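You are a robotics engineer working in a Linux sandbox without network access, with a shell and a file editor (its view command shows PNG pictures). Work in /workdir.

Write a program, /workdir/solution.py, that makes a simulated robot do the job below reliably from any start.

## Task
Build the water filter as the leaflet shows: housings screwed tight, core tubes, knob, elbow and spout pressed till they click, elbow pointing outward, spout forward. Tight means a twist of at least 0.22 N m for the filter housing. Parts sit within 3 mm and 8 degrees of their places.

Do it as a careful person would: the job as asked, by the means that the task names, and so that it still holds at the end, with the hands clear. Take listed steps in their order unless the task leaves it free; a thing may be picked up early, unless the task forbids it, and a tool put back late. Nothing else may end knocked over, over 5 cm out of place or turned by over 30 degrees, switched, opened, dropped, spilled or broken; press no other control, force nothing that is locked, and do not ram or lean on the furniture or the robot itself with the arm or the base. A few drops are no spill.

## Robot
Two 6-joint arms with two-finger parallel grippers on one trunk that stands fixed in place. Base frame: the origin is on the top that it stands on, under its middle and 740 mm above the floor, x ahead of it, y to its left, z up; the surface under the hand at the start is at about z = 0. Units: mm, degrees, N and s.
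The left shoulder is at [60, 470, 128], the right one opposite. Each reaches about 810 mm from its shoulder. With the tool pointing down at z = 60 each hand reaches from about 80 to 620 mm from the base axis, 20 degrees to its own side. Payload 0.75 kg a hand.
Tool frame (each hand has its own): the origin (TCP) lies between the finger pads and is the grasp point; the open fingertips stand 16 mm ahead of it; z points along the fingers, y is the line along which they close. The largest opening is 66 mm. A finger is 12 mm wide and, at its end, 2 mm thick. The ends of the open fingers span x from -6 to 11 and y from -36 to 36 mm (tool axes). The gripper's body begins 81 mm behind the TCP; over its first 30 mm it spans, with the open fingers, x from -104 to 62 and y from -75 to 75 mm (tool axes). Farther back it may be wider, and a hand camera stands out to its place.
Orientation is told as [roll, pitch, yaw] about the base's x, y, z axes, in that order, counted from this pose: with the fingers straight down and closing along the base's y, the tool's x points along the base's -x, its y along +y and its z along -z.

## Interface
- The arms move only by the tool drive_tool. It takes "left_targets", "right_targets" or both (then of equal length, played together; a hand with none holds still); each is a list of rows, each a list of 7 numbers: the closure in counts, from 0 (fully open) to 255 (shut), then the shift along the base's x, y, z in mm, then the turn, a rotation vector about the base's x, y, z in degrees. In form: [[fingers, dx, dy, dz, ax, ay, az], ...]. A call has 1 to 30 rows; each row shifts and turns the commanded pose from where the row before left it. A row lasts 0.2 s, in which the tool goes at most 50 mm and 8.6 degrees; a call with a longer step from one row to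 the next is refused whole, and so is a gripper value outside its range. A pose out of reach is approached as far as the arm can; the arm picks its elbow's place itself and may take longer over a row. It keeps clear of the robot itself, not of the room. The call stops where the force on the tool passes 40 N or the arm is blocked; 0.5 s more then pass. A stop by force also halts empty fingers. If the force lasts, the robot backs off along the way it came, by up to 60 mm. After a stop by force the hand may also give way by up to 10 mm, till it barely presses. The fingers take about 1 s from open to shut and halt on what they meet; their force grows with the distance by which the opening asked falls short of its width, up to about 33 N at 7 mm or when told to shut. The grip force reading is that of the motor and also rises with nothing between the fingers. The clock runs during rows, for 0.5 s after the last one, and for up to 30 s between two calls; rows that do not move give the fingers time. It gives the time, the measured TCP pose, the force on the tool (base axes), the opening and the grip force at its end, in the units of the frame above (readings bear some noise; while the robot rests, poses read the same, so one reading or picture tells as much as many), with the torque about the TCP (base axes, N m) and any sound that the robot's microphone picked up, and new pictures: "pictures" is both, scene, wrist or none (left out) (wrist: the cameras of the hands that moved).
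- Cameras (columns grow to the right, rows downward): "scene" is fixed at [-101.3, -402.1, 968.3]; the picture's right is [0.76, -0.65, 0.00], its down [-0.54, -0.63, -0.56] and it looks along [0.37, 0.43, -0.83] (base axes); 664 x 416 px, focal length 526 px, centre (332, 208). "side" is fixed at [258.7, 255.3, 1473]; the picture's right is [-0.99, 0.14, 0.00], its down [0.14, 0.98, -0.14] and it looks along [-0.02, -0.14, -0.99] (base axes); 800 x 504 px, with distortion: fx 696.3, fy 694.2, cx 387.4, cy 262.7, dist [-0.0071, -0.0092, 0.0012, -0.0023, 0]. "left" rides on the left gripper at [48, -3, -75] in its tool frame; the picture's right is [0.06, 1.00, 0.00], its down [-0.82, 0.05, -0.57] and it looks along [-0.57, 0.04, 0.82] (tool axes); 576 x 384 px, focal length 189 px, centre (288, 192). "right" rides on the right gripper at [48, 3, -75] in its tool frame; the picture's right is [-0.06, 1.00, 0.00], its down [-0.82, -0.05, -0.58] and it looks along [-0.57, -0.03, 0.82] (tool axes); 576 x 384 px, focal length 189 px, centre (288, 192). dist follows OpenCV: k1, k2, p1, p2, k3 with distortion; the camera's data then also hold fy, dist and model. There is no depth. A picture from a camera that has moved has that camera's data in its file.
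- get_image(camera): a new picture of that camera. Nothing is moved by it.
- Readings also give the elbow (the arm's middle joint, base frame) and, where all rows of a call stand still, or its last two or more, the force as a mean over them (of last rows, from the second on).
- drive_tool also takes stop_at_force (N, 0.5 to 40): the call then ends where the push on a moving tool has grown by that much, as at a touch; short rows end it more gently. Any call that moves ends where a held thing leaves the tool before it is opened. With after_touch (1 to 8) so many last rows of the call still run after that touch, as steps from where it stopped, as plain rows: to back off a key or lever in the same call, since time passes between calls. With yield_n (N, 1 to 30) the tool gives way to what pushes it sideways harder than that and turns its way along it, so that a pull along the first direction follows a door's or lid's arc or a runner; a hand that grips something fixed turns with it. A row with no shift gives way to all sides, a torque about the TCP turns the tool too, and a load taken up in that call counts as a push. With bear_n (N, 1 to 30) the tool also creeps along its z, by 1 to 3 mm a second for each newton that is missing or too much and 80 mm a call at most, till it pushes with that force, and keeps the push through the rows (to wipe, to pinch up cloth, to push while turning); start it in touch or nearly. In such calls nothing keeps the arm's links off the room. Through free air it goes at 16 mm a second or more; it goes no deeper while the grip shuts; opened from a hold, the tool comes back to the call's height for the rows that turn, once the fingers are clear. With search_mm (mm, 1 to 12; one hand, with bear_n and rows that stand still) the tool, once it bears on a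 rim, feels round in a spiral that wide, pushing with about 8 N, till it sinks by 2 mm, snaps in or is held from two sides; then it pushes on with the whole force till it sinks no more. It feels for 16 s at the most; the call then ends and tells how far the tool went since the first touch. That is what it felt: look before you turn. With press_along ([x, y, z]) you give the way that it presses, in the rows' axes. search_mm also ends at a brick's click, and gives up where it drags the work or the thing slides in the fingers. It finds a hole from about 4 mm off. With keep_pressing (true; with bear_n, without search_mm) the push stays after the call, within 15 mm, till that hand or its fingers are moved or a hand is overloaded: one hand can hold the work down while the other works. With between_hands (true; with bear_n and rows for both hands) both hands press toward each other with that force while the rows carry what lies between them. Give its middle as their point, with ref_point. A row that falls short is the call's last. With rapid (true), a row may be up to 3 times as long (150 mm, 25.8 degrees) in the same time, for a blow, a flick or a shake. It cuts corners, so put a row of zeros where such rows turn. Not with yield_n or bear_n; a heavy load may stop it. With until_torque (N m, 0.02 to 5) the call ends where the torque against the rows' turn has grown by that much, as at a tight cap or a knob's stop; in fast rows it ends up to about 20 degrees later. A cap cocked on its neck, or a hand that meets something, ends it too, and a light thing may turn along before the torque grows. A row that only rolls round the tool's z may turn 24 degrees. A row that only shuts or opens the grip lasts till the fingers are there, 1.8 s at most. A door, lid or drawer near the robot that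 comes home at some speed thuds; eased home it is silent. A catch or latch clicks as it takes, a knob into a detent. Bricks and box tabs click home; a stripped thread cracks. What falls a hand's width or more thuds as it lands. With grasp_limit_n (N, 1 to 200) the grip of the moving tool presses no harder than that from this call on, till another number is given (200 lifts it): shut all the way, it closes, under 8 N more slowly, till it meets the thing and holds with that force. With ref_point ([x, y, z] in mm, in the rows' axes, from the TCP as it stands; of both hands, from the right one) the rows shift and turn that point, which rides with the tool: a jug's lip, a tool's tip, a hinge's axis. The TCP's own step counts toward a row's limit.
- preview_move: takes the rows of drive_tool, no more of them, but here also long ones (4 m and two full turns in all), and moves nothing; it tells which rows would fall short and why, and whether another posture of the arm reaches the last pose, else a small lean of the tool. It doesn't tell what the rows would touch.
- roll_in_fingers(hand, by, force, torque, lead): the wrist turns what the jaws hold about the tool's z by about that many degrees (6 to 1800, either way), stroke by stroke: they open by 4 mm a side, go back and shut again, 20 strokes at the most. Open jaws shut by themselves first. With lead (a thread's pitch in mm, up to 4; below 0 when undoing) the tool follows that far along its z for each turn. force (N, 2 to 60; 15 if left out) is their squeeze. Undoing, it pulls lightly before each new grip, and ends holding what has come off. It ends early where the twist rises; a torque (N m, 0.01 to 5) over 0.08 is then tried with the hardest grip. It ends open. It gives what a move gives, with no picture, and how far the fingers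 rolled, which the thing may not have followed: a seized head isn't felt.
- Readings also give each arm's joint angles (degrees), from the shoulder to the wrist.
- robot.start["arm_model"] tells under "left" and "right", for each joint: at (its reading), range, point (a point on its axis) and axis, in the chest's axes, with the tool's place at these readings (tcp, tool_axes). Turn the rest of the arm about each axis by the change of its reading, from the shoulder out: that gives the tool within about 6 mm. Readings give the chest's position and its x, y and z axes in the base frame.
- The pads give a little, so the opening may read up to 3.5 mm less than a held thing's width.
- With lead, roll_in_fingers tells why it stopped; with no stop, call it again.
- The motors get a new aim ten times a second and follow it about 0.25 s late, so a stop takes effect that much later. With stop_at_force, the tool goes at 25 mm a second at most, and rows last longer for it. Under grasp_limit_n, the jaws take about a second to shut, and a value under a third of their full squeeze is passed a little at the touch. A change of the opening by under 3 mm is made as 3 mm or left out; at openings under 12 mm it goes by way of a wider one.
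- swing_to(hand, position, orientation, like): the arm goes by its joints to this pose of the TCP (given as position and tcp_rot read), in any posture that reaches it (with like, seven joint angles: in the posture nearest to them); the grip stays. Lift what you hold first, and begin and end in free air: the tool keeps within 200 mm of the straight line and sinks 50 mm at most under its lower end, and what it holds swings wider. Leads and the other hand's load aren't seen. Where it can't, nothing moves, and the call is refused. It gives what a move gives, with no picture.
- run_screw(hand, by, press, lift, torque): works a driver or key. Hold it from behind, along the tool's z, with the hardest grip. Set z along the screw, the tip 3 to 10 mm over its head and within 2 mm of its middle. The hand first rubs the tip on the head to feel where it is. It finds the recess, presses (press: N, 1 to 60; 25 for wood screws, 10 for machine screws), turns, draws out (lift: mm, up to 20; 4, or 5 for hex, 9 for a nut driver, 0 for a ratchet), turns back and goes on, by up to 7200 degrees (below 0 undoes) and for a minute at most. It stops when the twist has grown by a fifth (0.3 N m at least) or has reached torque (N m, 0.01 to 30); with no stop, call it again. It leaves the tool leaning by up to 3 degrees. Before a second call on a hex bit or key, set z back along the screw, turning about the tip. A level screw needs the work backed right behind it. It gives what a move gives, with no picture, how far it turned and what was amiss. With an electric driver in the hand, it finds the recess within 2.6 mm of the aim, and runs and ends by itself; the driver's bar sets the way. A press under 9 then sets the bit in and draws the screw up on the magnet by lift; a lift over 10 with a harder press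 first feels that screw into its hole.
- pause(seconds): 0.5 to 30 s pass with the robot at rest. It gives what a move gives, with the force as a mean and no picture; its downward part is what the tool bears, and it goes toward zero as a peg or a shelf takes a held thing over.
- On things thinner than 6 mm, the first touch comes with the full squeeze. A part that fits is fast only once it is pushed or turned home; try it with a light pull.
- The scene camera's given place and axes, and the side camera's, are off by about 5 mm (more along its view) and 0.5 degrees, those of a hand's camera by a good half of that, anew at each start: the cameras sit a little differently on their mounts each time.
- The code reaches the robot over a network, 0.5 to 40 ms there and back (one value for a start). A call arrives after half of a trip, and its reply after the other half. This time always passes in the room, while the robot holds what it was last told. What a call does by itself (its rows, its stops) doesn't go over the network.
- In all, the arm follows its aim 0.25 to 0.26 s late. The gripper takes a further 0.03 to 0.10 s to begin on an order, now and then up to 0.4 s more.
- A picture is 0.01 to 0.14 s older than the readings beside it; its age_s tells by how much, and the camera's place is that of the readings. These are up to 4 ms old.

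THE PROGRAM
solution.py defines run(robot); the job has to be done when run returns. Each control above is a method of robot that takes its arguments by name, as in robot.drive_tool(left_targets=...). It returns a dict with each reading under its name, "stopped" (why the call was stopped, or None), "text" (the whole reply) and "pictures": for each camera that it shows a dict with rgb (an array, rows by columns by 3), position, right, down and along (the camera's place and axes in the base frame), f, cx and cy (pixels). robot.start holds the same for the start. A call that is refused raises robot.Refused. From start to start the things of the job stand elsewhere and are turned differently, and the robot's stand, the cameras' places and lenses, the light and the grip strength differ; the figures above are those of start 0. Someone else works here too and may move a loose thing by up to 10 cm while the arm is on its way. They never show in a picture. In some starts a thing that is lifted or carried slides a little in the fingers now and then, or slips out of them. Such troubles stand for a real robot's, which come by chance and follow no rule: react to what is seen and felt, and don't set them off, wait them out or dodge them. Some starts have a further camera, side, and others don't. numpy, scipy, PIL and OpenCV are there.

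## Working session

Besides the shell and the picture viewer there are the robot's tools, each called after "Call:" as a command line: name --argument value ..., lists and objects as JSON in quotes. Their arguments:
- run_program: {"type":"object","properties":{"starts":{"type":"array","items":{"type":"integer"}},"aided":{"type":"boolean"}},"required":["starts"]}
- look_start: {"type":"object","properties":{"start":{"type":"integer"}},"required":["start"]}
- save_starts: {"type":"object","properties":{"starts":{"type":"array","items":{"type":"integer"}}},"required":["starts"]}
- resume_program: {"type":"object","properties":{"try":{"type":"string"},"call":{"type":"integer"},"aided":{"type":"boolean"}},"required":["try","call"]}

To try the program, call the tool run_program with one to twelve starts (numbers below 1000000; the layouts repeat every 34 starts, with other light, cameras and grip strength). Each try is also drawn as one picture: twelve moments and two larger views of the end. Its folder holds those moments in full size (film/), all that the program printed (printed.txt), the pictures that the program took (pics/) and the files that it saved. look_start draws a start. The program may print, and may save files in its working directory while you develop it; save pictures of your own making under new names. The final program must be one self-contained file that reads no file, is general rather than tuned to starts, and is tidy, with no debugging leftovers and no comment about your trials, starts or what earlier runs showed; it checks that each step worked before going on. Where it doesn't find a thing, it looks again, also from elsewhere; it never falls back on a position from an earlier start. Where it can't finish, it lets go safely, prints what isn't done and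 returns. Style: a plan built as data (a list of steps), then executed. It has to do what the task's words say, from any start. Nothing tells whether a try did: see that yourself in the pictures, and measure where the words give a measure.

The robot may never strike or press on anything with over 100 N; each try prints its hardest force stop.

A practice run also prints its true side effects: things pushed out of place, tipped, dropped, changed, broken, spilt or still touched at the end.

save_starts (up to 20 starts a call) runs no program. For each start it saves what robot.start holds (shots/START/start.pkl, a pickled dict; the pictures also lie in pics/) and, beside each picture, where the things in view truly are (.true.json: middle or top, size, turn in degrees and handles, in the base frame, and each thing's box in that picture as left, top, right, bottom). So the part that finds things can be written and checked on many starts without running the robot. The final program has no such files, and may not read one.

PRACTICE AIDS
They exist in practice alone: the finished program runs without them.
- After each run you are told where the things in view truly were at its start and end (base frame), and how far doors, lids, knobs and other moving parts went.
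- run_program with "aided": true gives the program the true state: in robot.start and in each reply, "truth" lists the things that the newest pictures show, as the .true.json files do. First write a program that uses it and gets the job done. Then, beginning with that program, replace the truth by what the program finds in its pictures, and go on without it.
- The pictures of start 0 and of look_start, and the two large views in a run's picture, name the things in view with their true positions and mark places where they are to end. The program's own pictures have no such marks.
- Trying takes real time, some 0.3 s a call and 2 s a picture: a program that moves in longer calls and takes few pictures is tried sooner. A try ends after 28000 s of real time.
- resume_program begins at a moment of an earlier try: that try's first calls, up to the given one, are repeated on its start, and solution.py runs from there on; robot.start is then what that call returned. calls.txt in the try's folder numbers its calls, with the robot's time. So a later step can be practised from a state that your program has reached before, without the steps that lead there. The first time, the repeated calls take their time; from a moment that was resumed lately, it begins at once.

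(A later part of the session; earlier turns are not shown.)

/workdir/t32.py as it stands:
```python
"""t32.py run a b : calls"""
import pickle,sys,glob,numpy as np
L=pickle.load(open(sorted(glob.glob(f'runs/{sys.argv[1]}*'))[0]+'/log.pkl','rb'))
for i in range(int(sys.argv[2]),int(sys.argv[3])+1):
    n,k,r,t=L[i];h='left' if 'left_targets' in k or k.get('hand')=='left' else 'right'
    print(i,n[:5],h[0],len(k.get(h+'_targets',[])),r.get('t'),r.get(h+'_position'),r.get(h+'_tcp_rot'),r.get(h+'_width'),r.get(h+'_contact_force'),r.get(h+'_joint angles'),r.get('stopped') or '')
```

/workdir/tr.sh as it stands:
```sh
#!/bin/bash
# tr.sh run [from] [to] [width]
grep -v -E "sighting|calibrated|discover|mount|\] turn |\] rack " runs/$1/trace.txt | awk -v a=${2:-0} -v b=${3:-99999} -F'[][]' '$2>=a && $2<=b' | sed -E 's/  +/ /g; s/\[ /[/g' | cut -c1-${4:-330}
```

```bash
cd /workdir && ./tr.sh 019_start11 650 666 150 | grep -v settle; echo; ./tr.sh 019_start8 619 630 150; echo;  ./tr.sh 019_start33 838 852 150| grep -v settle; echo; ./tr.sh 019_start1 577 603 150 | grep -v settle; echo; ./tr.sh 019_start0 742 756 150 | grep -v settle
```

```text
[650] held knob 24.70 0.62 [0.09 -0.03 -0.03 -0.05 -0.03 0.02] 0.69 [-0.03 -0.11 2.16 -0.03 -13.62 0.01]
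[650] base 103 154 [0.5 0.85 1.09 -0.29 -0.13 0.19]
[655] sink [0.42 -1.1 6. -0.56 -0.25 -0.04] [-0.2, -2.2, 5.6]
[656] sink [-0.03 -0.86 4.17 -0.46 -0.05 -0.3 ] [-0.8, -0.1, 5.7]
[657] sink [-0.09 0.73 3.05 -0.12 0.15 -0.41] [-1.1, -0.5, 6.3]
[658] sink [0.73 0.34 0.95 -0.12 0.15 -0.3 ] [-0.2, 1.8, 5.8]
[659] sink [0.64 0.19 0.36 -0. 0.12 -0.57] [0.5, 1.2, 3.4]
[659] enter knob [0.64 0.19 36.06 -0. 0.12 -0.57]
[660] pressed 6 [-0.35 0.13 35.09 0.01 -0.04 -0.29] [9.0, -9.5, 8.9] 
[661] pressed 10 [-0.42 0.17 33.67 -0. 0.02 0.09] [10.5, -13.0, 13.2] 
[662] pressed 10 [-0.5 -0.22 31.84 -0.01 -0.18 -0.22] [11.2, -13.1, 15.1] 
[663] pressed 10 [-0.58 -0.25 31.52 -0.13 -0.16 0.04] [6.6, -5.8, 13.9] 
[664] pressed 14 [-0.79 -0.37 31.33 -0.14 -0.16 -0.06] [6.5, -9.0, 17.6] 
[665] held knob 24.70 0.63 [-0.06 0.03 -0.25 -0.05 -0.06 0.02] 0.61 [0.43 -0.04 1.08 -0.09 -13.23 0.03]
[665] base 75 126 [-0.7 -0.96 0.94 -0.33 0.05 0.01]
[665] unclicked [-0.16 0.62 31.71 -0.17 -0.23 -0. ]
[666] TOLD heard: snap
[666] pressed 18 [-0.47 0.83 30.56 -0.05 -0.05 -0.05] [12.9, -13.6, 26.1] heard: snap

[619] held knob 24.80 0.52 [-0.04 -0.02 0.04 0. -0.08 -0. ] 0.61 [-0.26 0.07 1.77 -0.01 -10.12 0. ]
[619] base 55 66 [-1.5 1.51 -1.03 -0.24 -0.03 0.23]
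[620] settle 0 [0.41 -0.54 1.01 -0.17 -0.48 0.06]
[621] sink [0.56 -0.5 5.13 -0.06 0.15 -0.14] [-8.4, 8.8, 11.1]
[622] sink [1.21 -0.65 4.35 0.19 0. -0.05] [-5.2, 4.8, 5.4]
[623] sink [2.02 -1.74 3.23 -0.41 -0.53 0.32] [8.7, -8.8, 5.3]
[624] sink [2.05 -1.76 3.14 -0.15 -0.54 0.49] [-1.5, 1.4, 1.4]
[625] sink [2.08 -1.68 3.14 0.12 -0.55 0.55] [-2.2, 2.3, 5.8]
[626] sink [2.09 -1.89 -1.31 0.08 -0.81 0.59] [2.7, -4.1, 8.1]
[626] enter knob [2.09 -1.89 34.39 0.08 -0.81 0.59]
[627] pressed 6 [1.96 -1.73 33.94 -0.16 -0.52 0.36] [10.4, -13.6, 7.5] 
[628] pressed 10 [1.78 -1.52 33.32 -0.21 -0.31 0.3 ] [11.2, -14.6, 10.4] 
[629] pressed 14 [1.27 -0.56 32.01 0. -0.24 0.23] [14.1, -13.0, 16.0] 
[630] pressed 14 [1.15 -0.53 31.81 0.08 -0.18 0.23] [10.5, -12.5, 19.0] 

[838] held knob 25.10 0.66 [-0.07 -0.02 0.07 -0. -0. -0. ] 0.66 [-0.08 -0.02 0.08 -0.01 0. -0.01]
[838] base 143 181 [-1.13 1.68 -0.07 0.5 -0.04 0.1 ]
[841] sink [0.86 1.31 8.94 0.36 -0.24 0.03] [-0.4, -5.4, 1.5]
[842] sink [-1.88 2.65 7.08 0.95 0.6 0.07] [1.3, 14.5, 2.3]
[843] sink [0.4 2.73 7.37 0.63 -0.19 0.47] [2.4, 14.2, 3.0]
[844] sink [-0.95 3.45 7.27 0.94 0.3 0.23] [-3.4, -19.5, -2.7]
[845] sink [0.23 2.68 4.78 0.9 -0.34 0.18] [1.7, 19.2, 6.0]
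[846] sink [0.23 2.7 4.79 0.91 -0.34 0.28] [1.7, 11.8, 1.5]
[847] sink [0.03 2.2 3.88 0.78 -0.58 0.16] [2.1, 21.7, 5.8]
[848] sink [0.08 2.12 3.89 0.84 -0.46 0.11] [-2.3, -9.2, 0.8]
[849] sink [-0.16 2.24 3.89 0.89 -0.35 0.07] [-2.5, -10.7, 8.2]
[850] rubbed 2.00 [0.39 0.84 31.66 -0. -0.35 -0.45]
[850] enter knob [0.39 0.84 31.66 -0. -0.35 -0.45]
[851] pressed 6 [0.15 0.92 31.39 0.41 0.57 -0.49] [0.3, 9.8, 19.8] 
[852] TOLD heard: snap
[852] pressed 10 [-0.09 0.9 29.32 0.59 1.01 -0.26] [4.5, 16.8, 23.1] heard: snap

[577] held knob 24.90 0.51 [-0.32 -0.1 -0.07 0.01 -0.06 0.01] 0.51 [-0.34 -0.1 -0.01 0. -0.3 0. ]
[577] base 149 184 [-4.38 1.27 -0.78 0.43 0.31 0.05]
[581] sink [0.79 0.73 6.87 0.22 0.38 -0.01] [5.0, 21.1, 2.1]
[582] sink [1.41 0.49 5.03 0.2 0.39 0.13] [5.0, 20.3, 2.7]
[583] sink [1.68 0.95 5.28 0.24 0.14 0.43] [3.6, 16.0, 2.6]
[584] sink [2.55 0.55 4.88 0.24 0.33 0.44] [-5.4, -18.7, -2.7]
[585] sink [1.96 1.35 4.55 0.4 0.8 0.78] [1.4, 9.4, 2.9]
[586] sink [3.58 0.99 4.98 0.55 0.15 -0.11] [3.9, 15.3, 2.9]
[587] sink [1.85 2.19 2.78 0.61 0.56 0.79] [3.1, 18.9, 5.9]
[588] sink [3.46 1.64 3.59 0.74 -0.08 0. ] [-1.7, -9.0, -1.4]
[589] sink [3.28 2.22 3.54 0.85 0.01 0.64] [0.9, 7.8, 2.1]
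[590] sink [3.37 2.79 3.35 0.91 0.34 0.94] [7.4, 27.5, 6.9]
[591] rubbed 2.00 [3.73 2.08 39.52 1.01 0.55 1.25]
[592] sink [3.83 -0.34 4.76 0.42 0.03 0.22] [-5.9, -25.4, -3.1]
[593] sink [2.24 1.93 7.7 0.87 0.46 1.06] [2.6, 15.7, 3.5]
[594] sink [4.29 1.03 9.39 0.75 0.06 0.65] [5.1, 15.5, 3.6]
[595] sink [4.65 0.36 3.54 0.72 -0.26 0.04] [9.1, 29.7, 5.2]
[596] sink [1.11 -0.24 2.13 0.21 0.61 1.31] [-4.1, -13.2, -3.3]
[597] sink [1.59 0.72 3.45 0.41 0.56 1.36] [2.4, 13.4, 2.3]
[598] sink [1.72 0.76 1.95 0.6 0.19 0.77] [5.3, 23.7, 7.5]
[599] sink [1. 0.52 1.25 0.53 0.51 1.14] [4.1, 16.2, 1.7]
[600] sink [0.79 0.24 0.93 0.4 0.69 1.27] [-1.5, -0.5, -1.0]
[601] sink [1. 0.4 -0.6 0.33 0.51 1.78] [4.5, 20.6, 2.1]
[601] enter knob [1. 0.4 35.1 0.33 0.51 1.78]
[602] pressed 6 [0.61 0.13 30.86 0.04 0.44 -0.2 ] [-5.1, -19.6, 6.0] 
[603] TOLD heard: snap
[603] pressed 6 [0.65 0.67 29.29 0.31 0.47 -0.22] [5.8, 23.2, 17.3] heard: snap

[742] held knob 24.80 0.66 [-0.15 -0.02 -0.25 -0. 0.01 -0. ] 0.65 [1.11 0. -0.94 0.04 11.46 0.02]
[742] base 165 200 [-0.22 1.51 0.65 0.34 -0.31 -0.14]
[745] sink [0.09 -0.16 8.26 0.15 0.24 0.08] [2.2, 9.8, 2.2]
[746] sink [-0.57 -1. 3.32 -0.02 0.38 0.06] [5.5, 20.9, 1.8]
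[747] sink [-0.16 1.59 8.4 0.68 0.19 0.04] [-4.8, -23.8, -3.5]
[748] sink [0.49 1.58 10.13 0.56 0.02 0.23] [2.7, 16.3, 3.0]
[749] sink [-0.36 -0.27 4.63 0.01 0.29 0.25] [4.5, 21.7, 2.1]
[750] sink [-0.58 -0.15 4.43 0.09 0.34 0.3 ] [-3.9, -17.4, -2.2]
[751] sink [-0.62 0.96 4.85 0.41 0.29 0.46] [2.5, 11.2, 2.2]
[752] sink [-0.74 1.47 4.44 0.49 0.33 0.41] [3.1, 16.0, 2.6]
[753] sink [0.15 1.61 2.95 0.53 0.25 0.52] [2.4, 19.0, 9.3]
[754] sink [0.43 0.49 0.93 0.41 0.3 0.49] [2.9, 17.7, 2.5]
[755] sink [0.22 -0.35 -1.38 0.2 0.3 0.6 ] [4.8, 22.8, 0.8]
[755] enter knob [0.22 -0.35 34.32 0.2 0.3 0.6 ]
[756] pressed 6 [-0.08 -0.14 30.9 0.34 1.03 -0.27] [-1.2, -13.9, 5.3] 
```

```bash
cd /workdir && cat src/plan.py && python t32.py 019_start0 745 750 | cut -c1-220; python t32.py 019_start8 621 626 | cut -c1-220
```

```text
# ---------------------------------------------------------------- choosing grasps and ways

TURNS = np.array([spun(a) for a in range(0, 360, 15)])
FAR, MARGIN, FOREARM, LONGEST = 25.0, 20.0, 43.0, 599.0


def robot_fixtures(arms):
    """The parts of the robot that stand on the table: its mast and the arms' feet."""
    mast = [Tube(50, 0, 36, GREY), Tube(42, 36, 110, BLACK), rod((0, 0, 90), (-180, 0, 640), 26, BLACK)]
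    feet = [Tube(108, 0, 16, BLACK), Tube(60, 16, 160, BLACK), Box((-200, -48, 0), (0, 48, 58), BLACK)]
    return [Body("mast", mast, np.eye(4))] + [Body("foot", feet, at(*arm.kin.shoulder[:2])) for arm in arms]


def placed(poses, spheres):
    """The middles of a set of spheres, for each of many poses."""
    return spheres[:, :3] @ poses[:, :3, :3].transpose(0, 2, 1) + poses[:, None, :3, 3]


def clearances(bodies, poses, spheres, arm=None):
    """For each pose of a set of spheres, and of the forearm of an arm that has its tool there, the least distance
    (up to FAR) from the table and from each body. What is only vaguely known never counts as touched."""
    points, sizes = placed(poses, spheres), spheres[:, 3]
    if arm:
        elbow, wrist = arm.kin.elbow(arm.kin.inverse(poses)), poses[:, :3, 3] - poses[:, :3, 2] * arm.kin.hand
        points = np.hstack([points, elbow[:, None] + np.linspace(0, 0.9, 10)[:, None] * (wrist - elbow)[:, None]])
        sizes = np.r_[sizes, np.full(10, FOREARM)]
    flat, radii = points.reshape(-1, 3), np.tile(sizes, len(poses))
    least = [np.minimum((points[..., 2] - sizes).min(1), FAR)]
    for body in bodies:
        away = flat - apply(body.T, body.centre)
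        near = np.flatnonzero(np.einsum("ij,ij->i", away, away) < (body.reach + radii + FAR) ** 2)
        if len(near):
            gaps = np.full(len(flat), FAR)
            gaps[near] = np.minimum(body.gap(flat[near], FAR + radii[near]) - radii[near], FAR)
            least.append(np.maximum(gaps.reshape(len(poses), -1).min(1), -np.inf if isinstance(body, Body) else 1.0))
    return np.array(least).T


def shoulder_room(arm, poses):
    """About how far the hand is from the space round its shoulder that the robot keeps free."""
    return np.linalg.norm(poses[..., :3, 3] - 70 * poses[..., :3, 2] - np.r_[arm.kin.shoulder[:2], 60], axis=-1) - 180


def self_clearance(arm, poses, q):
    """How far the hand stays from its own arm and shoulder."""
    spheres = hand_spheres(FULL_OPENING)[-20:-3]
    points, elbow = placed(poses, spheres), arm.kin.elbow(q)
    wrist = poses[:, :3, 3] - poses[:, :3, 2] * arm.kin.hand
    least = np.maximum(shoulder_room(arm, poses), 0.4 * shoulder_room(arm, poses) + 15)
    for a, b in ((elbow, 0.2 * elbow + 0.8 * wrist), (arm.kin.shoulder + 0 * elbow, elbow)):
        along, to = (b - a)[:, None], points - a[:, None]
        share = np.clip(np.sum(to * along, -1) / np.sum(along * along, -1), 0, 1)
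        least = np.minimum(least, (np.linalg.norm(to - share[..., None] * along, axis=-1) - spheres[:, 3] - 30).min(1))
    return least


class Grasps:
    """All ways to hold a kind of part: tool poses in its frame, by class (grip and tilt) and by turn about its axis."""

    def __init__(self, kind, grips):
        self.classes = [(grip, tilt) for grip in grips for tilt in grip.tilts]
        self.tools = np.array([TURNS @ hand_pose((0, grip.aside, grip.height), 0, tilt) @ at(-PAD_X, 0, grip.depth - FINGERTIP)
                               for grip, tilt in self.classes])
        itself = Body(kind.name, kind.solids, at(0, 0, 1000))
        self.cost = np.full(self.tools.shape[:2], np.inf)
        for row, (grip, _) in enumerate(self.classes):
            self.cost[row, clearances([itself], itself.T @ self.tools[row], hand_spheres(grip.width + 2)).min(1) > 0.3] = grip.cost


def approach_opening(grip):
    return min(grip.width + 16, FULL_OPENING)


def release_opening(grip):
    return min(grip.width + 10, FULL_OPENING)


def pose_costs(arm, tools, opening, rise, bodies, slack=0.0, slope=0.0):
    """What it costs an arm to stand at each tool pose and that much above it; infinite where it can't,
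    even with its limits eased by slack (mm and degrees). The fingers have to close about level, or up to a slope."""
    raised = at(0, 0, rise) @ tools
    q, above = arm.kin.inverse(tools), arm.kin.inverse(raised)
    tilt = np.degrees(np.arccos(np.clip(-tools[:, 2, 2], -1, 1)))
    level = (tilt < 96 + slack) & (np.abs(tools[:, 2, 1]) < 0.13 + 0.03 * slack + slope)
    good = np.flatnonzero(arm.allows(q, slack) & arm.allows(above, 2 * slack) & level)
    cost = np.full(len(tools), np.inf)
    if len(good):
        q, above, tilt = q[good], above[good], tilt[good]
        gaps = clearances(bodies, tools[good], hand_spheres(opening), arm)
        own = np.minimum(self_clearance(arm, tools[good], q), self_clearance(arm, raised[good], above))
        price = (tilt / 35) ** 2 + np.sum(2 * np.clip(1 - gaps[:, 1:] / 10, 0, 1) ** 2, axis=1)
        price += (np.maximum(46 - above[:, 2], 0) / 10) ** 2 + (np.maximum(30 - q[:, 4], 0) / 12) ** 2
        price += (np.maximum(tools[good, 2, :3] @ arm.mount[:3, 2] + 0.55, 0) / 0.4) ** 2
        price += (q[:, 3] / 70) ** 2 + 0.3 * (q[:, 5] / 120) ** 2 + 4 * np.clip(1 - own / 25, 0, 1) ** 2
        price += np.maximum(20 - shoulder_room(arm, tools[good]), 0) / 6
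        for T in arm.shunned:
            alike = np.einsum("nij,ij->n", tools[good, :3, :3], T[:3, :3]) > 2.85
            price += 4 * (alike & (np.linalg.norm(tools[good, :3, 3] - T[:3, 3], axis=1) < 25))
        cost[good] = np.where((gaps.min(1) > 0.8 - slack) & (own > 3 - slack), price, np.inf)
    return cost


def grasp_costs(arm, kind, T, opening, rise, bodies):
    """The cost of each of a kind's grasps, with the part at T."""
    grasps, costs = kind.grasps, np.full(kind.grasps.cost.shape, np.inf)
    for grip in T[2, 2] < 0.6 and [grip for grip in kind.grips if grip.lying] or kind.grips:
        rows = [k for k, (other, _) in enumerate(grasps.classes) if other is grip]
        usable = np.isfinite(grasps.cost[rows])
        some = np.full(usable.shape, np.inf)
        slope = np.hypot(*T[:2, 2]) if T[2, 2] > 0.85 else 0.0
        some[usable] = pose_costs(arm, T @ grasps.tools[rows][usable], opening(grip), rise, bodies, slope=slope)
        costs[rows] = some
    return costs


@dataclass
class Transfer:
    """A way to take a part, and where to put it down first if it can't go straight to its place."""
    cost: float
    arm: Arm
    part: Part
    grasp: tuple
    stopover: np.ndarray


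class Ways:
    """For each arm and grasp of a part: what it costs to take it, and to get it to its place from there on."""

    def __init__(self, arms, part, take, leave):
        self.arms, self.part, self.take = arms, part, take + part.kind.grasps.cost
        self.leave, self.over, self.stopovers = self.leaving(leave), np.zeros(leave.shape, int), [None]

    def leaving(self, costs):
        """A round part may be left with any turn."""
        return np.broadcast_to(costs.min(2, keepdims=True), costs.shape) if self.part.kind.round else costs

    def widen(self, stopovers):
        """Also allow for putting the part down at one of these poses and taking it anew."""
        known = self.leave + self.part.kind.grasps.cost
        for T, costs in stopovers:
            onward = self.leaving(costs) + (costs + known).min() + 2
            self.over[onward < self.leave] = len(self.stopovers)
            self.leave = np.minimum(self.leave, onward)
            self.stopovers.append(T)

    def bar(self, transfer):
        self.take[(self.arms.index(transfer.arm), *transfer.grasp)] = np.inf

    def best(self):
        total = self.take + self.leave
        index = np.unravel_index(total.argmin(), total.shape)
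        return Transfer(total[index], self.arms[index[0]], self.part, index[1:], self.stopovers[self.over[index]])


def part_spheres(part):
    """Spheres that cover a part, in its own frame."""
    spheres = []
    for solid in part.solids:
        size = min(solid.radius, 9.0)
        for z in np.linspace(solid.z0, solid.z1, int((solid.z1 - solid.z0) / 14) + 2):
            ring = TURNS[::3, :3, 0] * (solid.radius - 0.5 * size) + z * EZ if solid.radius > 9 else [z * EZ]
            spheres += [(*p, 0.7 * size) for p in apply(solid.frame, ring)]
    return np.array(spheres)


def lowest(part, T):
    """The height of a part's lowest point at a pose."""
    return min(apply(T @ solid.frame, solid.outline(np.zeros(3), 4.0)[0])[:, 2].min() for solid in part.solids)


def lifted(arm, q, level):
    """The joint pose with the tool raised to a level: drawn in if the arm is too short, and leant if the wrist can't bend so far."""
    T = arm.kin.forward(q)
    if T[2, 3] >= level:
        return q
    T[2, 3] = level
    wrist = apply(T, (0, 0, -arm.kin.hand)) - arm.kin.shoulder
    T[:2, 3] += min(np.sqrt(max(LONGEST ** 2 - wrist[2] ** 2, 0)) - np.hypot(*wrist[:2]), 0) * unit(wrist[:2])
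    return arm.within(arm.kin.inverse(T))


def between(arm, a, b, step=38.0):
    """Joint poses from a to b, at most a row apart."""
    shares = np.linspace(0, 1, 9)
    poses = [arm.kin.forward(a + (b - a) * s) for s in shares]
    steps = np.array([difference(B, A) for A, B in zip(poses, poses[1:])])
    count = int(8 * max(np.linalg.norm(steps[:, :3], axis=1).max() / step, np.linalg.norm(steps[:, 3:], axis=1).max() / 7.6)) + 1
    return [a + (b - a) * k / count for k in range(1, count + 1)]


def arch(arm, start, end, level, detour, steps):
    """Joint poses straight up from start to a level, across by way of a detour's poses, and straight down to end."""
    def climb(q, step):
        low = arm.kin.forward(q)[2, 3]
        return [q] + [lifted(arm, q, z) for z in np.linspace(low, level, int(np.ceil(max(level - low, 0) / step)) + 1)[1:]]

    up, down = climb(start, steps[0]), climb(end, steps[2])[::-1]
    corners = [up[-1], *detour, down[0]]
    return np.array(up + [q for a, b in zip(corners, corners[1:]) for q in between(arm, a, b, steps[1])] + down[1:])


def crowding(arm, path, bodies, spheres):
    """How much a way through joint poses lacks of its margin to things; near its ends less is asked."""
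    poses = np.array([arm.kin.forward(q) for q in path])
    gaps = np.c_[clearances(bodies, poses, spheres, arm), self_clearance(arm, poses, path)]
    away = np.linalg.norm(poses[:, None, :3, 3] - poses[[0, -1], :3, 3], axis=2)
    wanted = np.minimum((gaps[[0, -1]] + 0.25 * np.maximum(away[..., None] - 20, 0) - 2).min(1), MARGIN)
    return np.sum(np.maximum(wanted - gaps, 0) ** 2 * (1 + 9 * (gaps < 3)))


def route(arm, goal, bodies):
    """A way to a tool pose: up as far as is needed, across (by a detour, if need be), and down."""
    start, end = arm.q, arm.kin.inverse(goal)
    spheres = hand_spheres(max(arm.width, FULL_OPENING * (1 - arm.closure / 255)))
    if arm.part:
        held = part_spheres(arm.part)
        spheres = np.vstack([spheres, np.c_[apply(arm.carried, held[:, :3]), held[:, 3]]])
    if np.linalg.norm(goal[:2, 3] - arm.T[:2, 3]) > 120:
        bodies = bodies + [Body("loose things", [Box((-900, -900, 0), (900, 900, 60), GREY)], np.eye(4))]
    levels, chance, options = np.arange(min(arm.T[2, 3], goal[2, 3], 400), 420, 20), np.random.default_rng(0), []
    for attempt, level in enumerate([*levels, *chance.choice(levels, 60)]):
        detour, price = [], 0.05 * level
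        if attempt >= len(levels):
            halfway = (lifted(arm, start, level) + lifted(arm, end, level)) / 2
            detour = [arm.within(halfway + chance.normal((0, -10, 0, 0, 0, 0), (15, 12, 20, 25, 20, 30)))]
            price = 60 + 0.3 * arm.kin.forward(detour[0])[2, 3]
        options.append((crowding(arm, arch(arm, start, end, level, detour, (18, 18, 18)), bodies, spheres), price, level, detour))
        if min(option[0] for option in options) <= (300 if attempt + 1 >= len(levels) else 0):
            break
    lack, _, level, detour = min(options, key=lambda option: option[0] + option[1])
    if lack > 30 or detour: trace("route", round(lack), len(options), round(level), len(detour))  # dbg
    return list(arch(arm, start, end, level, detour, (30, 38, 25))[1:])


def backed_off(tool, part, clear):
    """A tool pose drawn back and up until its fingers are clear of a part by so much."""
    poses = np.array([at(*unit(EZ - tool[:3, 2]) * way) @ tool for way in range(6, 160, 2)])
    return poses[np.argmax(clearances([part], poses, hand_spheres(0)).min(1) >= clear)]
745 drive r 2 1384.3 [265.4, 146.3, 60.7] [-2.3, 28.1, -153.0] 24.8 [2.2, 9.8, 2.2] [77.5, 55.2, 0.0, 37.3, -21.3, 68.4, -125.5] 
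746 drive r 2 1385.3 [264.8, 145.5, 55.8] [-2.2, 27.9, -153.0] 24.8 [5.5, 20.9, 1.8] [77.5, 55.3, 0.0, 38.2, -21.3, 67.7, -125.2] 
747 drive r 2 1386.2 [265.2, 147.9, 60.8] [-2.8, 28.4, -153.3] 24.8 [-4.8, -23.8, -3.5] [77.5, 55.2, 0.0, 37.5, -21.4, 67.7, -125.2] 
748 drive r 2 1387.2 [265.8, 147.9, 62.5] [-2.6, 28.5, -153.0] 24.8 [2.7, 16.3, 3.0] [77.5, 55.2, 0.0, 37.2, -21.5, 68.0, -125.5] 
749 drive r 2 1388.1 [265.0, 146.2, 57.1] [-2.2, 28.0, -152.8] 24.8 [4.5, 21.7, 2.1] [77.6, 55.2, 0.0, 38.0, -21.4, 67.7, -125.4] 
750 drive r 2 1389.0 [264.8, 146.3, 56.9] [-2.3, 28.0, -152.8] 24.8 [-3.9, -17.4, -2.2] [77.6, 55.2, 0.0, 38.1, -21.3, 67.6, -125.4] 
621 drive l 2 1186.5 [265.9, 258.0, 58.7] [-0.7, -18.2, -46.0] 24.8 [-8.4, 8.8, 11.1] [45.2, -11.7, 0.0, 139.9, 1.7, 33.7, -2.2] 
622 drive l 2 1187.4 [266.5, 257.8, 57.9] [-0.4, -18.1, -46.0] 24.8 [-5.2, 4.8, 5.4] [45.3, -11.4, 0.0, 139.8, 1.1, 33.6, -1.6] 
623 drive l 2 1188.4 [267.2, 257.0, 56.7] [-0.4, -18.9, -45.6] 24.8 [8.7, -8.8, 5.3] [45.5, -11.4, 0.0, 140.3, 0.9, 32.3, -0.8] 
624 drive l 2 1189.3 [267.2, 256.9, 56.6] [-0.2, -18.7, -45.5] 24.8 [-1.5, 1.4, 1.4] [45.7, -11.3, 0.0, 140.1, 0.3, 32.6, -0.2] 
625 drive l 2 1190.2 [267.2, 256.9, 56.6] [0.0, -18.5, -45.5] 24.8 [-2.2, 2.3, 5.8] [45.9, -11.2, 0.0, 140.0, -0.3, 32.8, 0.6] 
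626 drive l 2 1191.2 [267.2, 256.8, 52.1] [0.2, -18.7, -45.5] 24.8 [2.7, -4.1, 8.1] [46.0, -10.6, 0.0, 140.5, -0.7, 31.4, 1.0] 
```

```bash
cd /workdir && grep -h -E "TROUBLE.*(left the tool|slipped)" runs/01[0-9]_*/trace.txt | sed -E 's/^\[[0-9]+\] TROUBLE //; s/ stopped.*left the tool.*/ LEFT/; s/(sediment|carbon|mineral) //' | sort | uniq -c | sort -rn; for d in runs/01[5-9]_*; do n=$(grep -c -E "TROUBLE.*(left the tool|slipped)" $d/trace.txt); [ $n -gt 0 ] && echo $d $n; done
```

```text
     13 housing LEFT
      3 spout LEFT
      2 cartridge LEFT
      1 seal ring LEFT
runs/015_start0 1
runs/015_start13 1
runs/015_start2 1
runs/016_start0 1
runs/016_start13 1
runs/018_start13 3
runs/018_start7 1
runs/019_start0 3
runs/019_start18 1
runs/019_start3 3
runs/019_start33 2
```

```bash
cd /workdir && ./tr.sh 019_start4 625 700 200 | grep -v -E "resync|settle" | head -60; python t32.py 019_start4 625 632 | cut -c1-200
```

```text
[625] held knob 24.80 SLID 0.18 [-1.31 0. -0.32 -0. 0.02 -0. ] 0.53 [5.9 -0.2 -4.31 -0.02 -15.05 -0.03]
[625] base 166 192 [0.35 -0.3 1.27 -0.3 -0.38 0.1 ]
[625] unclicked [-5.3 -3.26 32.8 -8.89 13.71 0.95]
[625] TROUBLE knob the knob does not go on straight
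[629] held knob 24.40 0.45 [1.48 -0.48 -0.82 -0. -0.04 -0. ] 0.47 [1.75 -0.4 -1.59 -0.04 0.57 -0.06]
[629] base 138 156 [-0.6 0.36 0.39 -0.17 0.03 -0.28]
[629] TROUBLE knob the knob sits badly in the fingers
[632] TROUBLE knob the knob sits badly in the fingers
[635] TROUBLE knob the knob sits badly in the fingers
[638] TROUBLE knob the knob sits badly in the fingers
[641] TROUBLE knob the knob sits badly in the fingers
[644] TROUBLE knob the knob sits badly in the fingers
[646] NOT DONE knob the knob sits badly in the fingers
[646] STEP elbow
[647] TROUBLE elbow the knob sits badly in the fingers
[650] TROUBLE elbow the knob sits badly in the fingers
[653] TROUBLE elbow the knob sits badly in the fingers
[656] TROUBLE elbow the knob sits badly in the fingers
[659] TROUBLE elbow the knob sits badly in the fingers
[662] TROUBLE elbow the knob sits badly in the fingers
[667] held knob 24.40 0.53 [-0.01 0.28 -0.33 -0.02 0. -0.03] 0.52 [0.21 0.17 -0.47 -0.07 -1.94 -0.12]
[669] sink [-0.09 -0.58 5.08 -0.38 -0.11 -0.06] [-4.0, -3.9, 3.3]
[670] sink [0.56 0.23 4.96 -0.17 -0.39 -0.17] [0.1, -1.8, 8.0]
[671] sink [0.88 0.74 4.99 0.02 -0.47 -0.17] [1.0, -1.7, 10.3]
[671] stood [0.93 0.74 0. 0.02 -0.47 -0.17]
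[673] opened [0.57 -0.51 -0.14]
[674] confirm knob 0.68 [-1.26 3.52 -0.35 0.22 0.52 2.58] [0.68 0.64] leans
[674] choose elbow left 0.50 8 10 11 [91.83 224.31 0.58] None
[676] confirm elbow 0.73 [-0.74 -0.4 -0.65 0.03 -0.11 -2.74] [0.73 0.73 0.57] 
[677] confirm elbow 0.52 [0.1 -0.31 -0.74 -0.06 -0.11 -0.2 ] [0.52 0.52] 
[678] gripped 33.50 33.10 [0.14 -0.45 1.12 -0.19 0.11 -0.44]
[679] held elbow 33.50 0.33 [-0.42 0.05 0.26 -0.01 -0.04 0.35] 0.26 [6.13 0.17 5.29 0.13 18.11 0.24]
[679] route 89 19 133 0
[680] held elbow 33.50 0.36 [0.3 0.01 -0.58 -0.05 -0.28 0.03] 0.23 [4.62 -0.26 8.34 -0.24 7.03 -1.54]
[680] base 158 201 [-0.46 -0.88 0.25 -0.38 -0.23 0.47]
[684] sink [0.5 -0.19 5.04 0.62 0.16 -0.33] [-5.0, 6.9, 1.6]
[685] sink [0.5 -1.01 3.38 0.25 -0.04 -0.26] [3.1, -4.8, 3.2]
[686] sink [0.5 -0.45 1.01 0.09 -0.3 0.11] [4.7, -4.8, 2.7]
[687] sink [-0.49 0.42 -0.24 0.36 -0.08 0.06] [-4.3, 4.8, 0.9]
[687] enter elbow [-0.49 0.42 51.76 0.36 -0.08 0.06]
[688] pressed 6 [-0.18 0.17 50.25 0.02 -0.08 -0.21] [-4.1, 2.8, 15.0] 
[689] pressed 6 [-0.15 0.17 50.13 -0. -0.18 -0.19] [1.4, -2.5, 18.0] 
[690] TOLD heard: snap
[690] pressed 10 [-0.4 -0.12 49.37 0.06 0.01 -0.13] [0.7, -3.0, 17.8] heard: snap
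[692] opened [-0.29 -0.31 0.1 ]
[693] base 145 188 [0.47 0.41 0.67 -0.31 -0.09 0.01]
[693] FITTED elbow 0.43 [0.56 -0.6 -1.67 0.14 -0.06 0.34] [0.43 0.43]
[693] STEP spout
[694] TROUBLE spout there is no way to bring the spout to its place
625 drive r 1 1208.7 [213.3, 159.8, 45.3] [1.8, 42.4, -138.2] 24.8 [1.9, 6.7, 22.9] [84.9, 47.7, 0.0, 60.5, -41.2, 47.4, -114.2] 
626 drive r 2 1210.1 [212.8, 159.6, 44.0] [2.3, 42.5, -137.7] 24.4 [1.2, 10.2, -0.7] [85.0, 47.7, 0.0, 60.7, -41.6, 47.3, -114.1] 
627 drive r 3 1211.2 [211.7, 158.0, 59.6] [2.3, 42.2, -138.0] 24.4 [0.1, -4.6, -8.2] [85.1, 46.4, 0.0, 59.9, -40.1, 49.3, -115.8] 
628 swing r 0 1211.9 [211.3, 159.2, 62.1] [2.2, 42.3, -137.9] 24.4 [0.0, -5.7, -8.3] [85.1, 46.4, 0.0, 59.5, -39.9, 49.4, -116.2] 
629 drive r 9 1214.3 [213.1, 165.5, 59.1] [4.5, 58.3, -150.0] 24.4 [0.2, 8.2, 4.0] [90.2, 54.3, 0.0, 53.4, -63.3, 60.2, -89.4] 
630 drive r 1 1215.5 [213.0, 165.4, 58.6] [4.2, 58.3, -150.3] 24.4 [1.2, -1.8, -0.9] [90.2, 54.3, 0.0, 53.4, -63.2, 60.2, -89.2] 
631 drive r 3 1216.6 [212.3, 164.8, 65.3] [4.2, 58.0, -150.4] 24.4 [0.8, -3.9, -8.0] [90.2, 53.7, 0.0, 53.2, -62.4, 60.7, -90.2] 
632 swing r 0 1217.3 [212.4, 165.5, 66.6] [4.1, 58.0, -150.5] 24.4 [0.3, -4.5, -7.9] [90.2, 53.6, 0.0, 52.9, -62.3, 60.7, -90.5] 
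```

```bash
cd /workdir && ./tr.sh 019_start3 700 910 190 | grep -v -E "resync|settle|sink|opened" | head -90
```

```text
[700] base 94 128 [0.15 0.14 -0.08 -0.26 -0.13 -0.07]
[700] FITTED elbow 0.55 [0.46 -0.36 -1.18 -0.13 -0.13 -0.54] [0.55 0.55]
[700] STEP spout
[701] choose spout left 16.11 40 60 18 [419.69 -67.47 20.92] [0. 0. 1. 165. 180. 0.]
[703] confirm spout 0.86 [0.53 1.03 0.32 -0.05 -0.04 -1.67] [0.86 0.86] 
[704] confirm spout 0.79 [0.13 0.77 1.04 -0.21 -0.02 0.16] [0.79 0.79] 
[707] gripped 8.60 33.20 [-1.46 0.24 -1.14 -0.28 0.38 0.23]
[708] TOLD stopped in row 6 (left hand): the held thing left the tool; the commanded pose is now the measured one
[708] TROUBLE spout stopped in row 6 (left hand): the held thing left the tool; the commanded pose is now the measured one
[715] leaning 0.76 [0.51 0.85 -0.13 421.66 -65.59 15.9 ]
[715] leaning 0.57 [-0.59 -0.17 0.79 552.4 121.28 13.52]
[715] TROUBLE spout there is no way to bring the spout to its place
[736] leaning 0.29 [0.93 0.36 -0.09 276.3 -187.4 10.93]
[736] leaning 0.39 [0.1 -0.17 0.98 454.76 56.31 -0.28]
[737] leaning 0.52 [-0.03 0.02 1. 512.32 -89.52 -2.41]
[738] leaning 0.81 [0.6 0.76 -0.27 408.12 -66.62 34.57]
[738] leaning 0.46 [-0.26 -0.09 0.96 530.71 -34.78 -0.12]
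[738] choose spout left 22.58 70 90 17 [408.12 -66.62 34.57] [-0.36 0.9 -0.27 183.38 -147.24 34.57]
[739] confirm spout 0.72 [2.69 5.3 -2.79 2.31 -1.3 5.86] [0.72 0.38] leans
[739] choose spout left 18.05 70 75 17 [418.58 -65.62 30.55] [0. 0. 1. 165. 180. 0.]
[740] confirm spout 0.74 [-0.17 0.16 -3.11 2.65 -1.43 0.75] [0.74 0.63] leans
[741] confirm spout 0.70 [0.28 0.84 -0.12 1.19 -1.7 0.2 ] [0.7 0.7] leans
[743] gripped 8.60 33.00 [0.51 -0.08 0.31 -0.28 -0.47 0.97]
[744] held spout 8.60 0.50 [0.43 -0.36 0.1 0.04 -0.15 -0.16] 0.53 [0.55 -0.59 4.12 0.03 -0.93 -0.1 ]
[746] held spout 8.60 0.59 [0.12 0.24 -0.1 0. 0.05 -0.01] 0.63 [-0.66 0.17 2.92 -0.02 2.17 0.06]
[750] stood [0.55 -0.29 1.24 0.19 -0.44 0.42]
[753] confirm spout 0.63 [0.25 0.76 -1.66 -0.09 -0.03 -0. ] [0.63 0.54] 
[754] see_turn 0.60 0.30 -8.37 [5.12 1.96 0.02]
[754] choose spout right 2.21 11 30 21 [165.93 180.32 0. ] None
[757] confirm spout 0.67 [2.11 0.86 -0.32 0.1 0.06 -0. ] [0.67 0.66] 
[758] confirm spout 0.64 [-0.68 -1.17 1.16 -0.05 -0.02 0. ] [0.64 0.64] 
[760] gripped 33.90 33.40 [-0.04 -0.18 0.34 0.84 -0.98 -0.41]
[761] TOLD stopped in row 6 (right hand): the held thing left the tool; the commanded pose is now the measured one
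[761] TROUBLE spout stopped in row 6 (right hand): the held thing left the tool; the commanded pose is now the measured one
[769] leaning 0.80 [0.41 0.89 -0.2 201.42 172.94 31.56]
[769] leaning 0.26 [0.2 -0.01 0.98 468.13 249.67 11.81]
[769] choose spout left 15.45 40 60 7 [201.42 172.94 31.56] [0. 0. 1. 435. 0. 0.]
[770] confirm spout 0.68 [0.52 1.53 -3.19 1.42 -1.51 2.16] [0.68 0.67] leans
[771] confirm spout 0.67 [0.09 0. -1.07 4.64 0.94 0.32] [0.67 0.65] leans
[774] gripped 8.60 33.20 [-0.38 1.01 0.69 1.29 0.46 -0.2 ]
[775] held spout 8.60 0.68 [0.66 -0.21 -0.17 0.15 -0.55 -0.25] 0.70 [0.74 -0.26 -0.11 0.11 -0.98 -0.17]
[777] held spout 8.60 0.53 [0.01 0.32 0.36 0.05 0.23 -0.08] 0.43 [-8.74 -0.37 7.44 -0.15 18.54 0.36]
[783] stood [1.49 -1.18 1.33 -0.49 -0.17 1.26]
[786] confirm spout 0.78 [-0.08 -0.94 0.69 -0.01 -0.01 -0. ] [0.78 0.77] 
[788] see_turn 0.53 0.43 91.38 [-1.21 -37.56 -0.11]
[789] see_turn 0.53 0.31 91.38 [-1.21 -37.56 -0.11]
[789] choose spout right 5.27 11 40 17 [436.29 -2.14 0. ] None
[790] confirm spout 0.60 [-0.63 1.34 -0.32 0.07 0.23 0. ] [0.6 0.44] 
[791] confirm spout 0.82 [0.78 -2.13 1.13 0.03 0.11 -0. ] [0.82 0.79] 
[793] gripped 33.90 32.50 [-0.37 0.05 -0.48 0.63 0.29 -1.13]
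[794] held spout 33.90 0.65 [0.04 0.24 -0.35 0.09 -0.49 -0.07] 0.54 [-7.46 -0.51 8.75 0.51 7.2 -0.51]
[794] route 197 19 324 0
[796] held spout 33.90 0.75 [0.16 -0.04 -0.4 -0.12 -0.2 0.1 ] 0.58 [-0.77 -0.4 7.92 0.35 8.59 -0.34]
[796] base 234 335 [-0.74 -0.21 0.42 0.59 0. 0.31]
[800] rubbed 2.50 [-0.05 1.82 58.03 0.04 -0.37 0.04]
[804] rubbed 4.50 [-1.93 0.67 53.95 -0.31 0.38 0.37]
[806] enter spout [-1.37 1.18 53.79 -0.36 -0.03 0.17]
[807] pressed 6 [-1.42 1.19 53.51 0.22 0.07 -0.28] [2.2, 5.7, 13.3] 
[808] pressed 10 [-1.81 0.77 53.3 0.19 0. -0.04] [9.9, 13.0, 20.2] 
[809] pressed 14 [-2.24 -0.9 51.88 -0.27 0.2 -0.14] [3.7, 9.2, 19.7] 
[810] pressed 14 [-2.44 -1.6 50.67 -0.27 0.2 -0.14] [6.5, 9.4, 24.1] 
[811] pressed 14 [-2.42 -1.61 50.47 -0.3 0.13 -0.1 ] [3.4, 5.4, 25.5] 
[812] held spout 33.60 SLID 0.39 [-1.68 -0.43 0.25 -0.58 -0.11 0.46] 0.54 [-2.56 -0.35 -5.03 -0.03 -4.59 0.02]
[812] base 184 257 [-0.71 0.51 0.9 0.93 0.14 -0.22]
[812] unclicked [-1.11 -2. 56.46 4.17 -0.91 0.13]
[813] pressed 18 [-2.15 -6.26 45.83 -1.52 0.37 0.46] [2.1, 2.8, 16.6] 
[814] held spout 33.00 0.51 [-0.79 0.46 -0.35 -0.07 -0.16 0.04] 0.61 [-5.59 0.42 -3.95 -0.01 -5.07 0. ]
[814] base 108 184 [-0.04 -0.27 -0.73 -0.04 0.15 -0.21]
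[814] unclicked [-2.03 -6.41 45.66 -1.47 0.37 0.72]
[814] TROUBLE spout the spout does not go on straight
[818] held spout 33.00 0.49 [0.61 0.08 0.28 -0.07 0.02 0.04] 0.58 [-7.23 -0.19 2.44 0.17 -8.23 -0.1 ]
[818] base 214 304 [0.05 -0.32 0.86 0.71 0.06 0.1 ]
[828] enter spout [0.49 0.26 53.64 -0.17 -0.08 -0.08]
[829] pressed 6 [0.27 0.11 53.24 0.04 -0.08 -0.02] [1.4, 4.1, 12.6] 
[830] pressed 10 [-0.7 -1.3 51.71 -0.33 -0.2 0.61] [5.6, 7.0, 16.1] 
[831] pressed 10 [-0.91 -1.62 51.31 -0.43 -0.16 0.61] [3.3, 2.4, 20.5] 
[832] pressed 14 [-1.89 -3.82 46.88 -0.8 -0.28 1.05] [2.6, 3.0, 19.2] 
[833] held spout 31.40 SLID 0.46 [0.35 0.07 0.77 -0.33 0.35 0.22] 0.63 [-8.21 -0.12 -5.89 -0.42 22.13 0.41]
[833] base 135 226 [-0.3 0.39 -0.24 0.19 0.41 0.07]
[833] unclicked [-2.33 -5.2 57. -22.21 5.34 0.68]
[833] TROUBLE spout the spout does not go on straight
[837] held spout 31.40 0.54 [0.52 0.22 0.54 -0.07 -0.11 0.1 ] 0.57 [-2.48 0.15 1.74 -0.06 -2.99 0.09]
[841] stood [0.99 0.54 6.97 0.38 -0.03 -0.1 ]
[844] confirm spout 0.43 [0.25 -0.29 -0.33 1.56 -0.29 0.21] [0.43 0.42 0.34] leans
[845] see_turn 0.39 0.39 0.45 [-2.39 -0.24 -0.09]
[846] see_turn 0.39 0.35 -28.15 [3.58 10.85 -5.08]
[847] see_turn 0.33 0.32 114.65 [36.59 -21.15 5.58]
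[849] leaning 0.40 [-0.05 -1. -0.07 617.11 -215.49 16.67]
[849] leaning 0.42 [0.36 -0.05 0.93 480.75 57.53 1.68]
[850] leaning 0.55 [-0.52 0.23 0.82 555.19 29.57 1.76]
```

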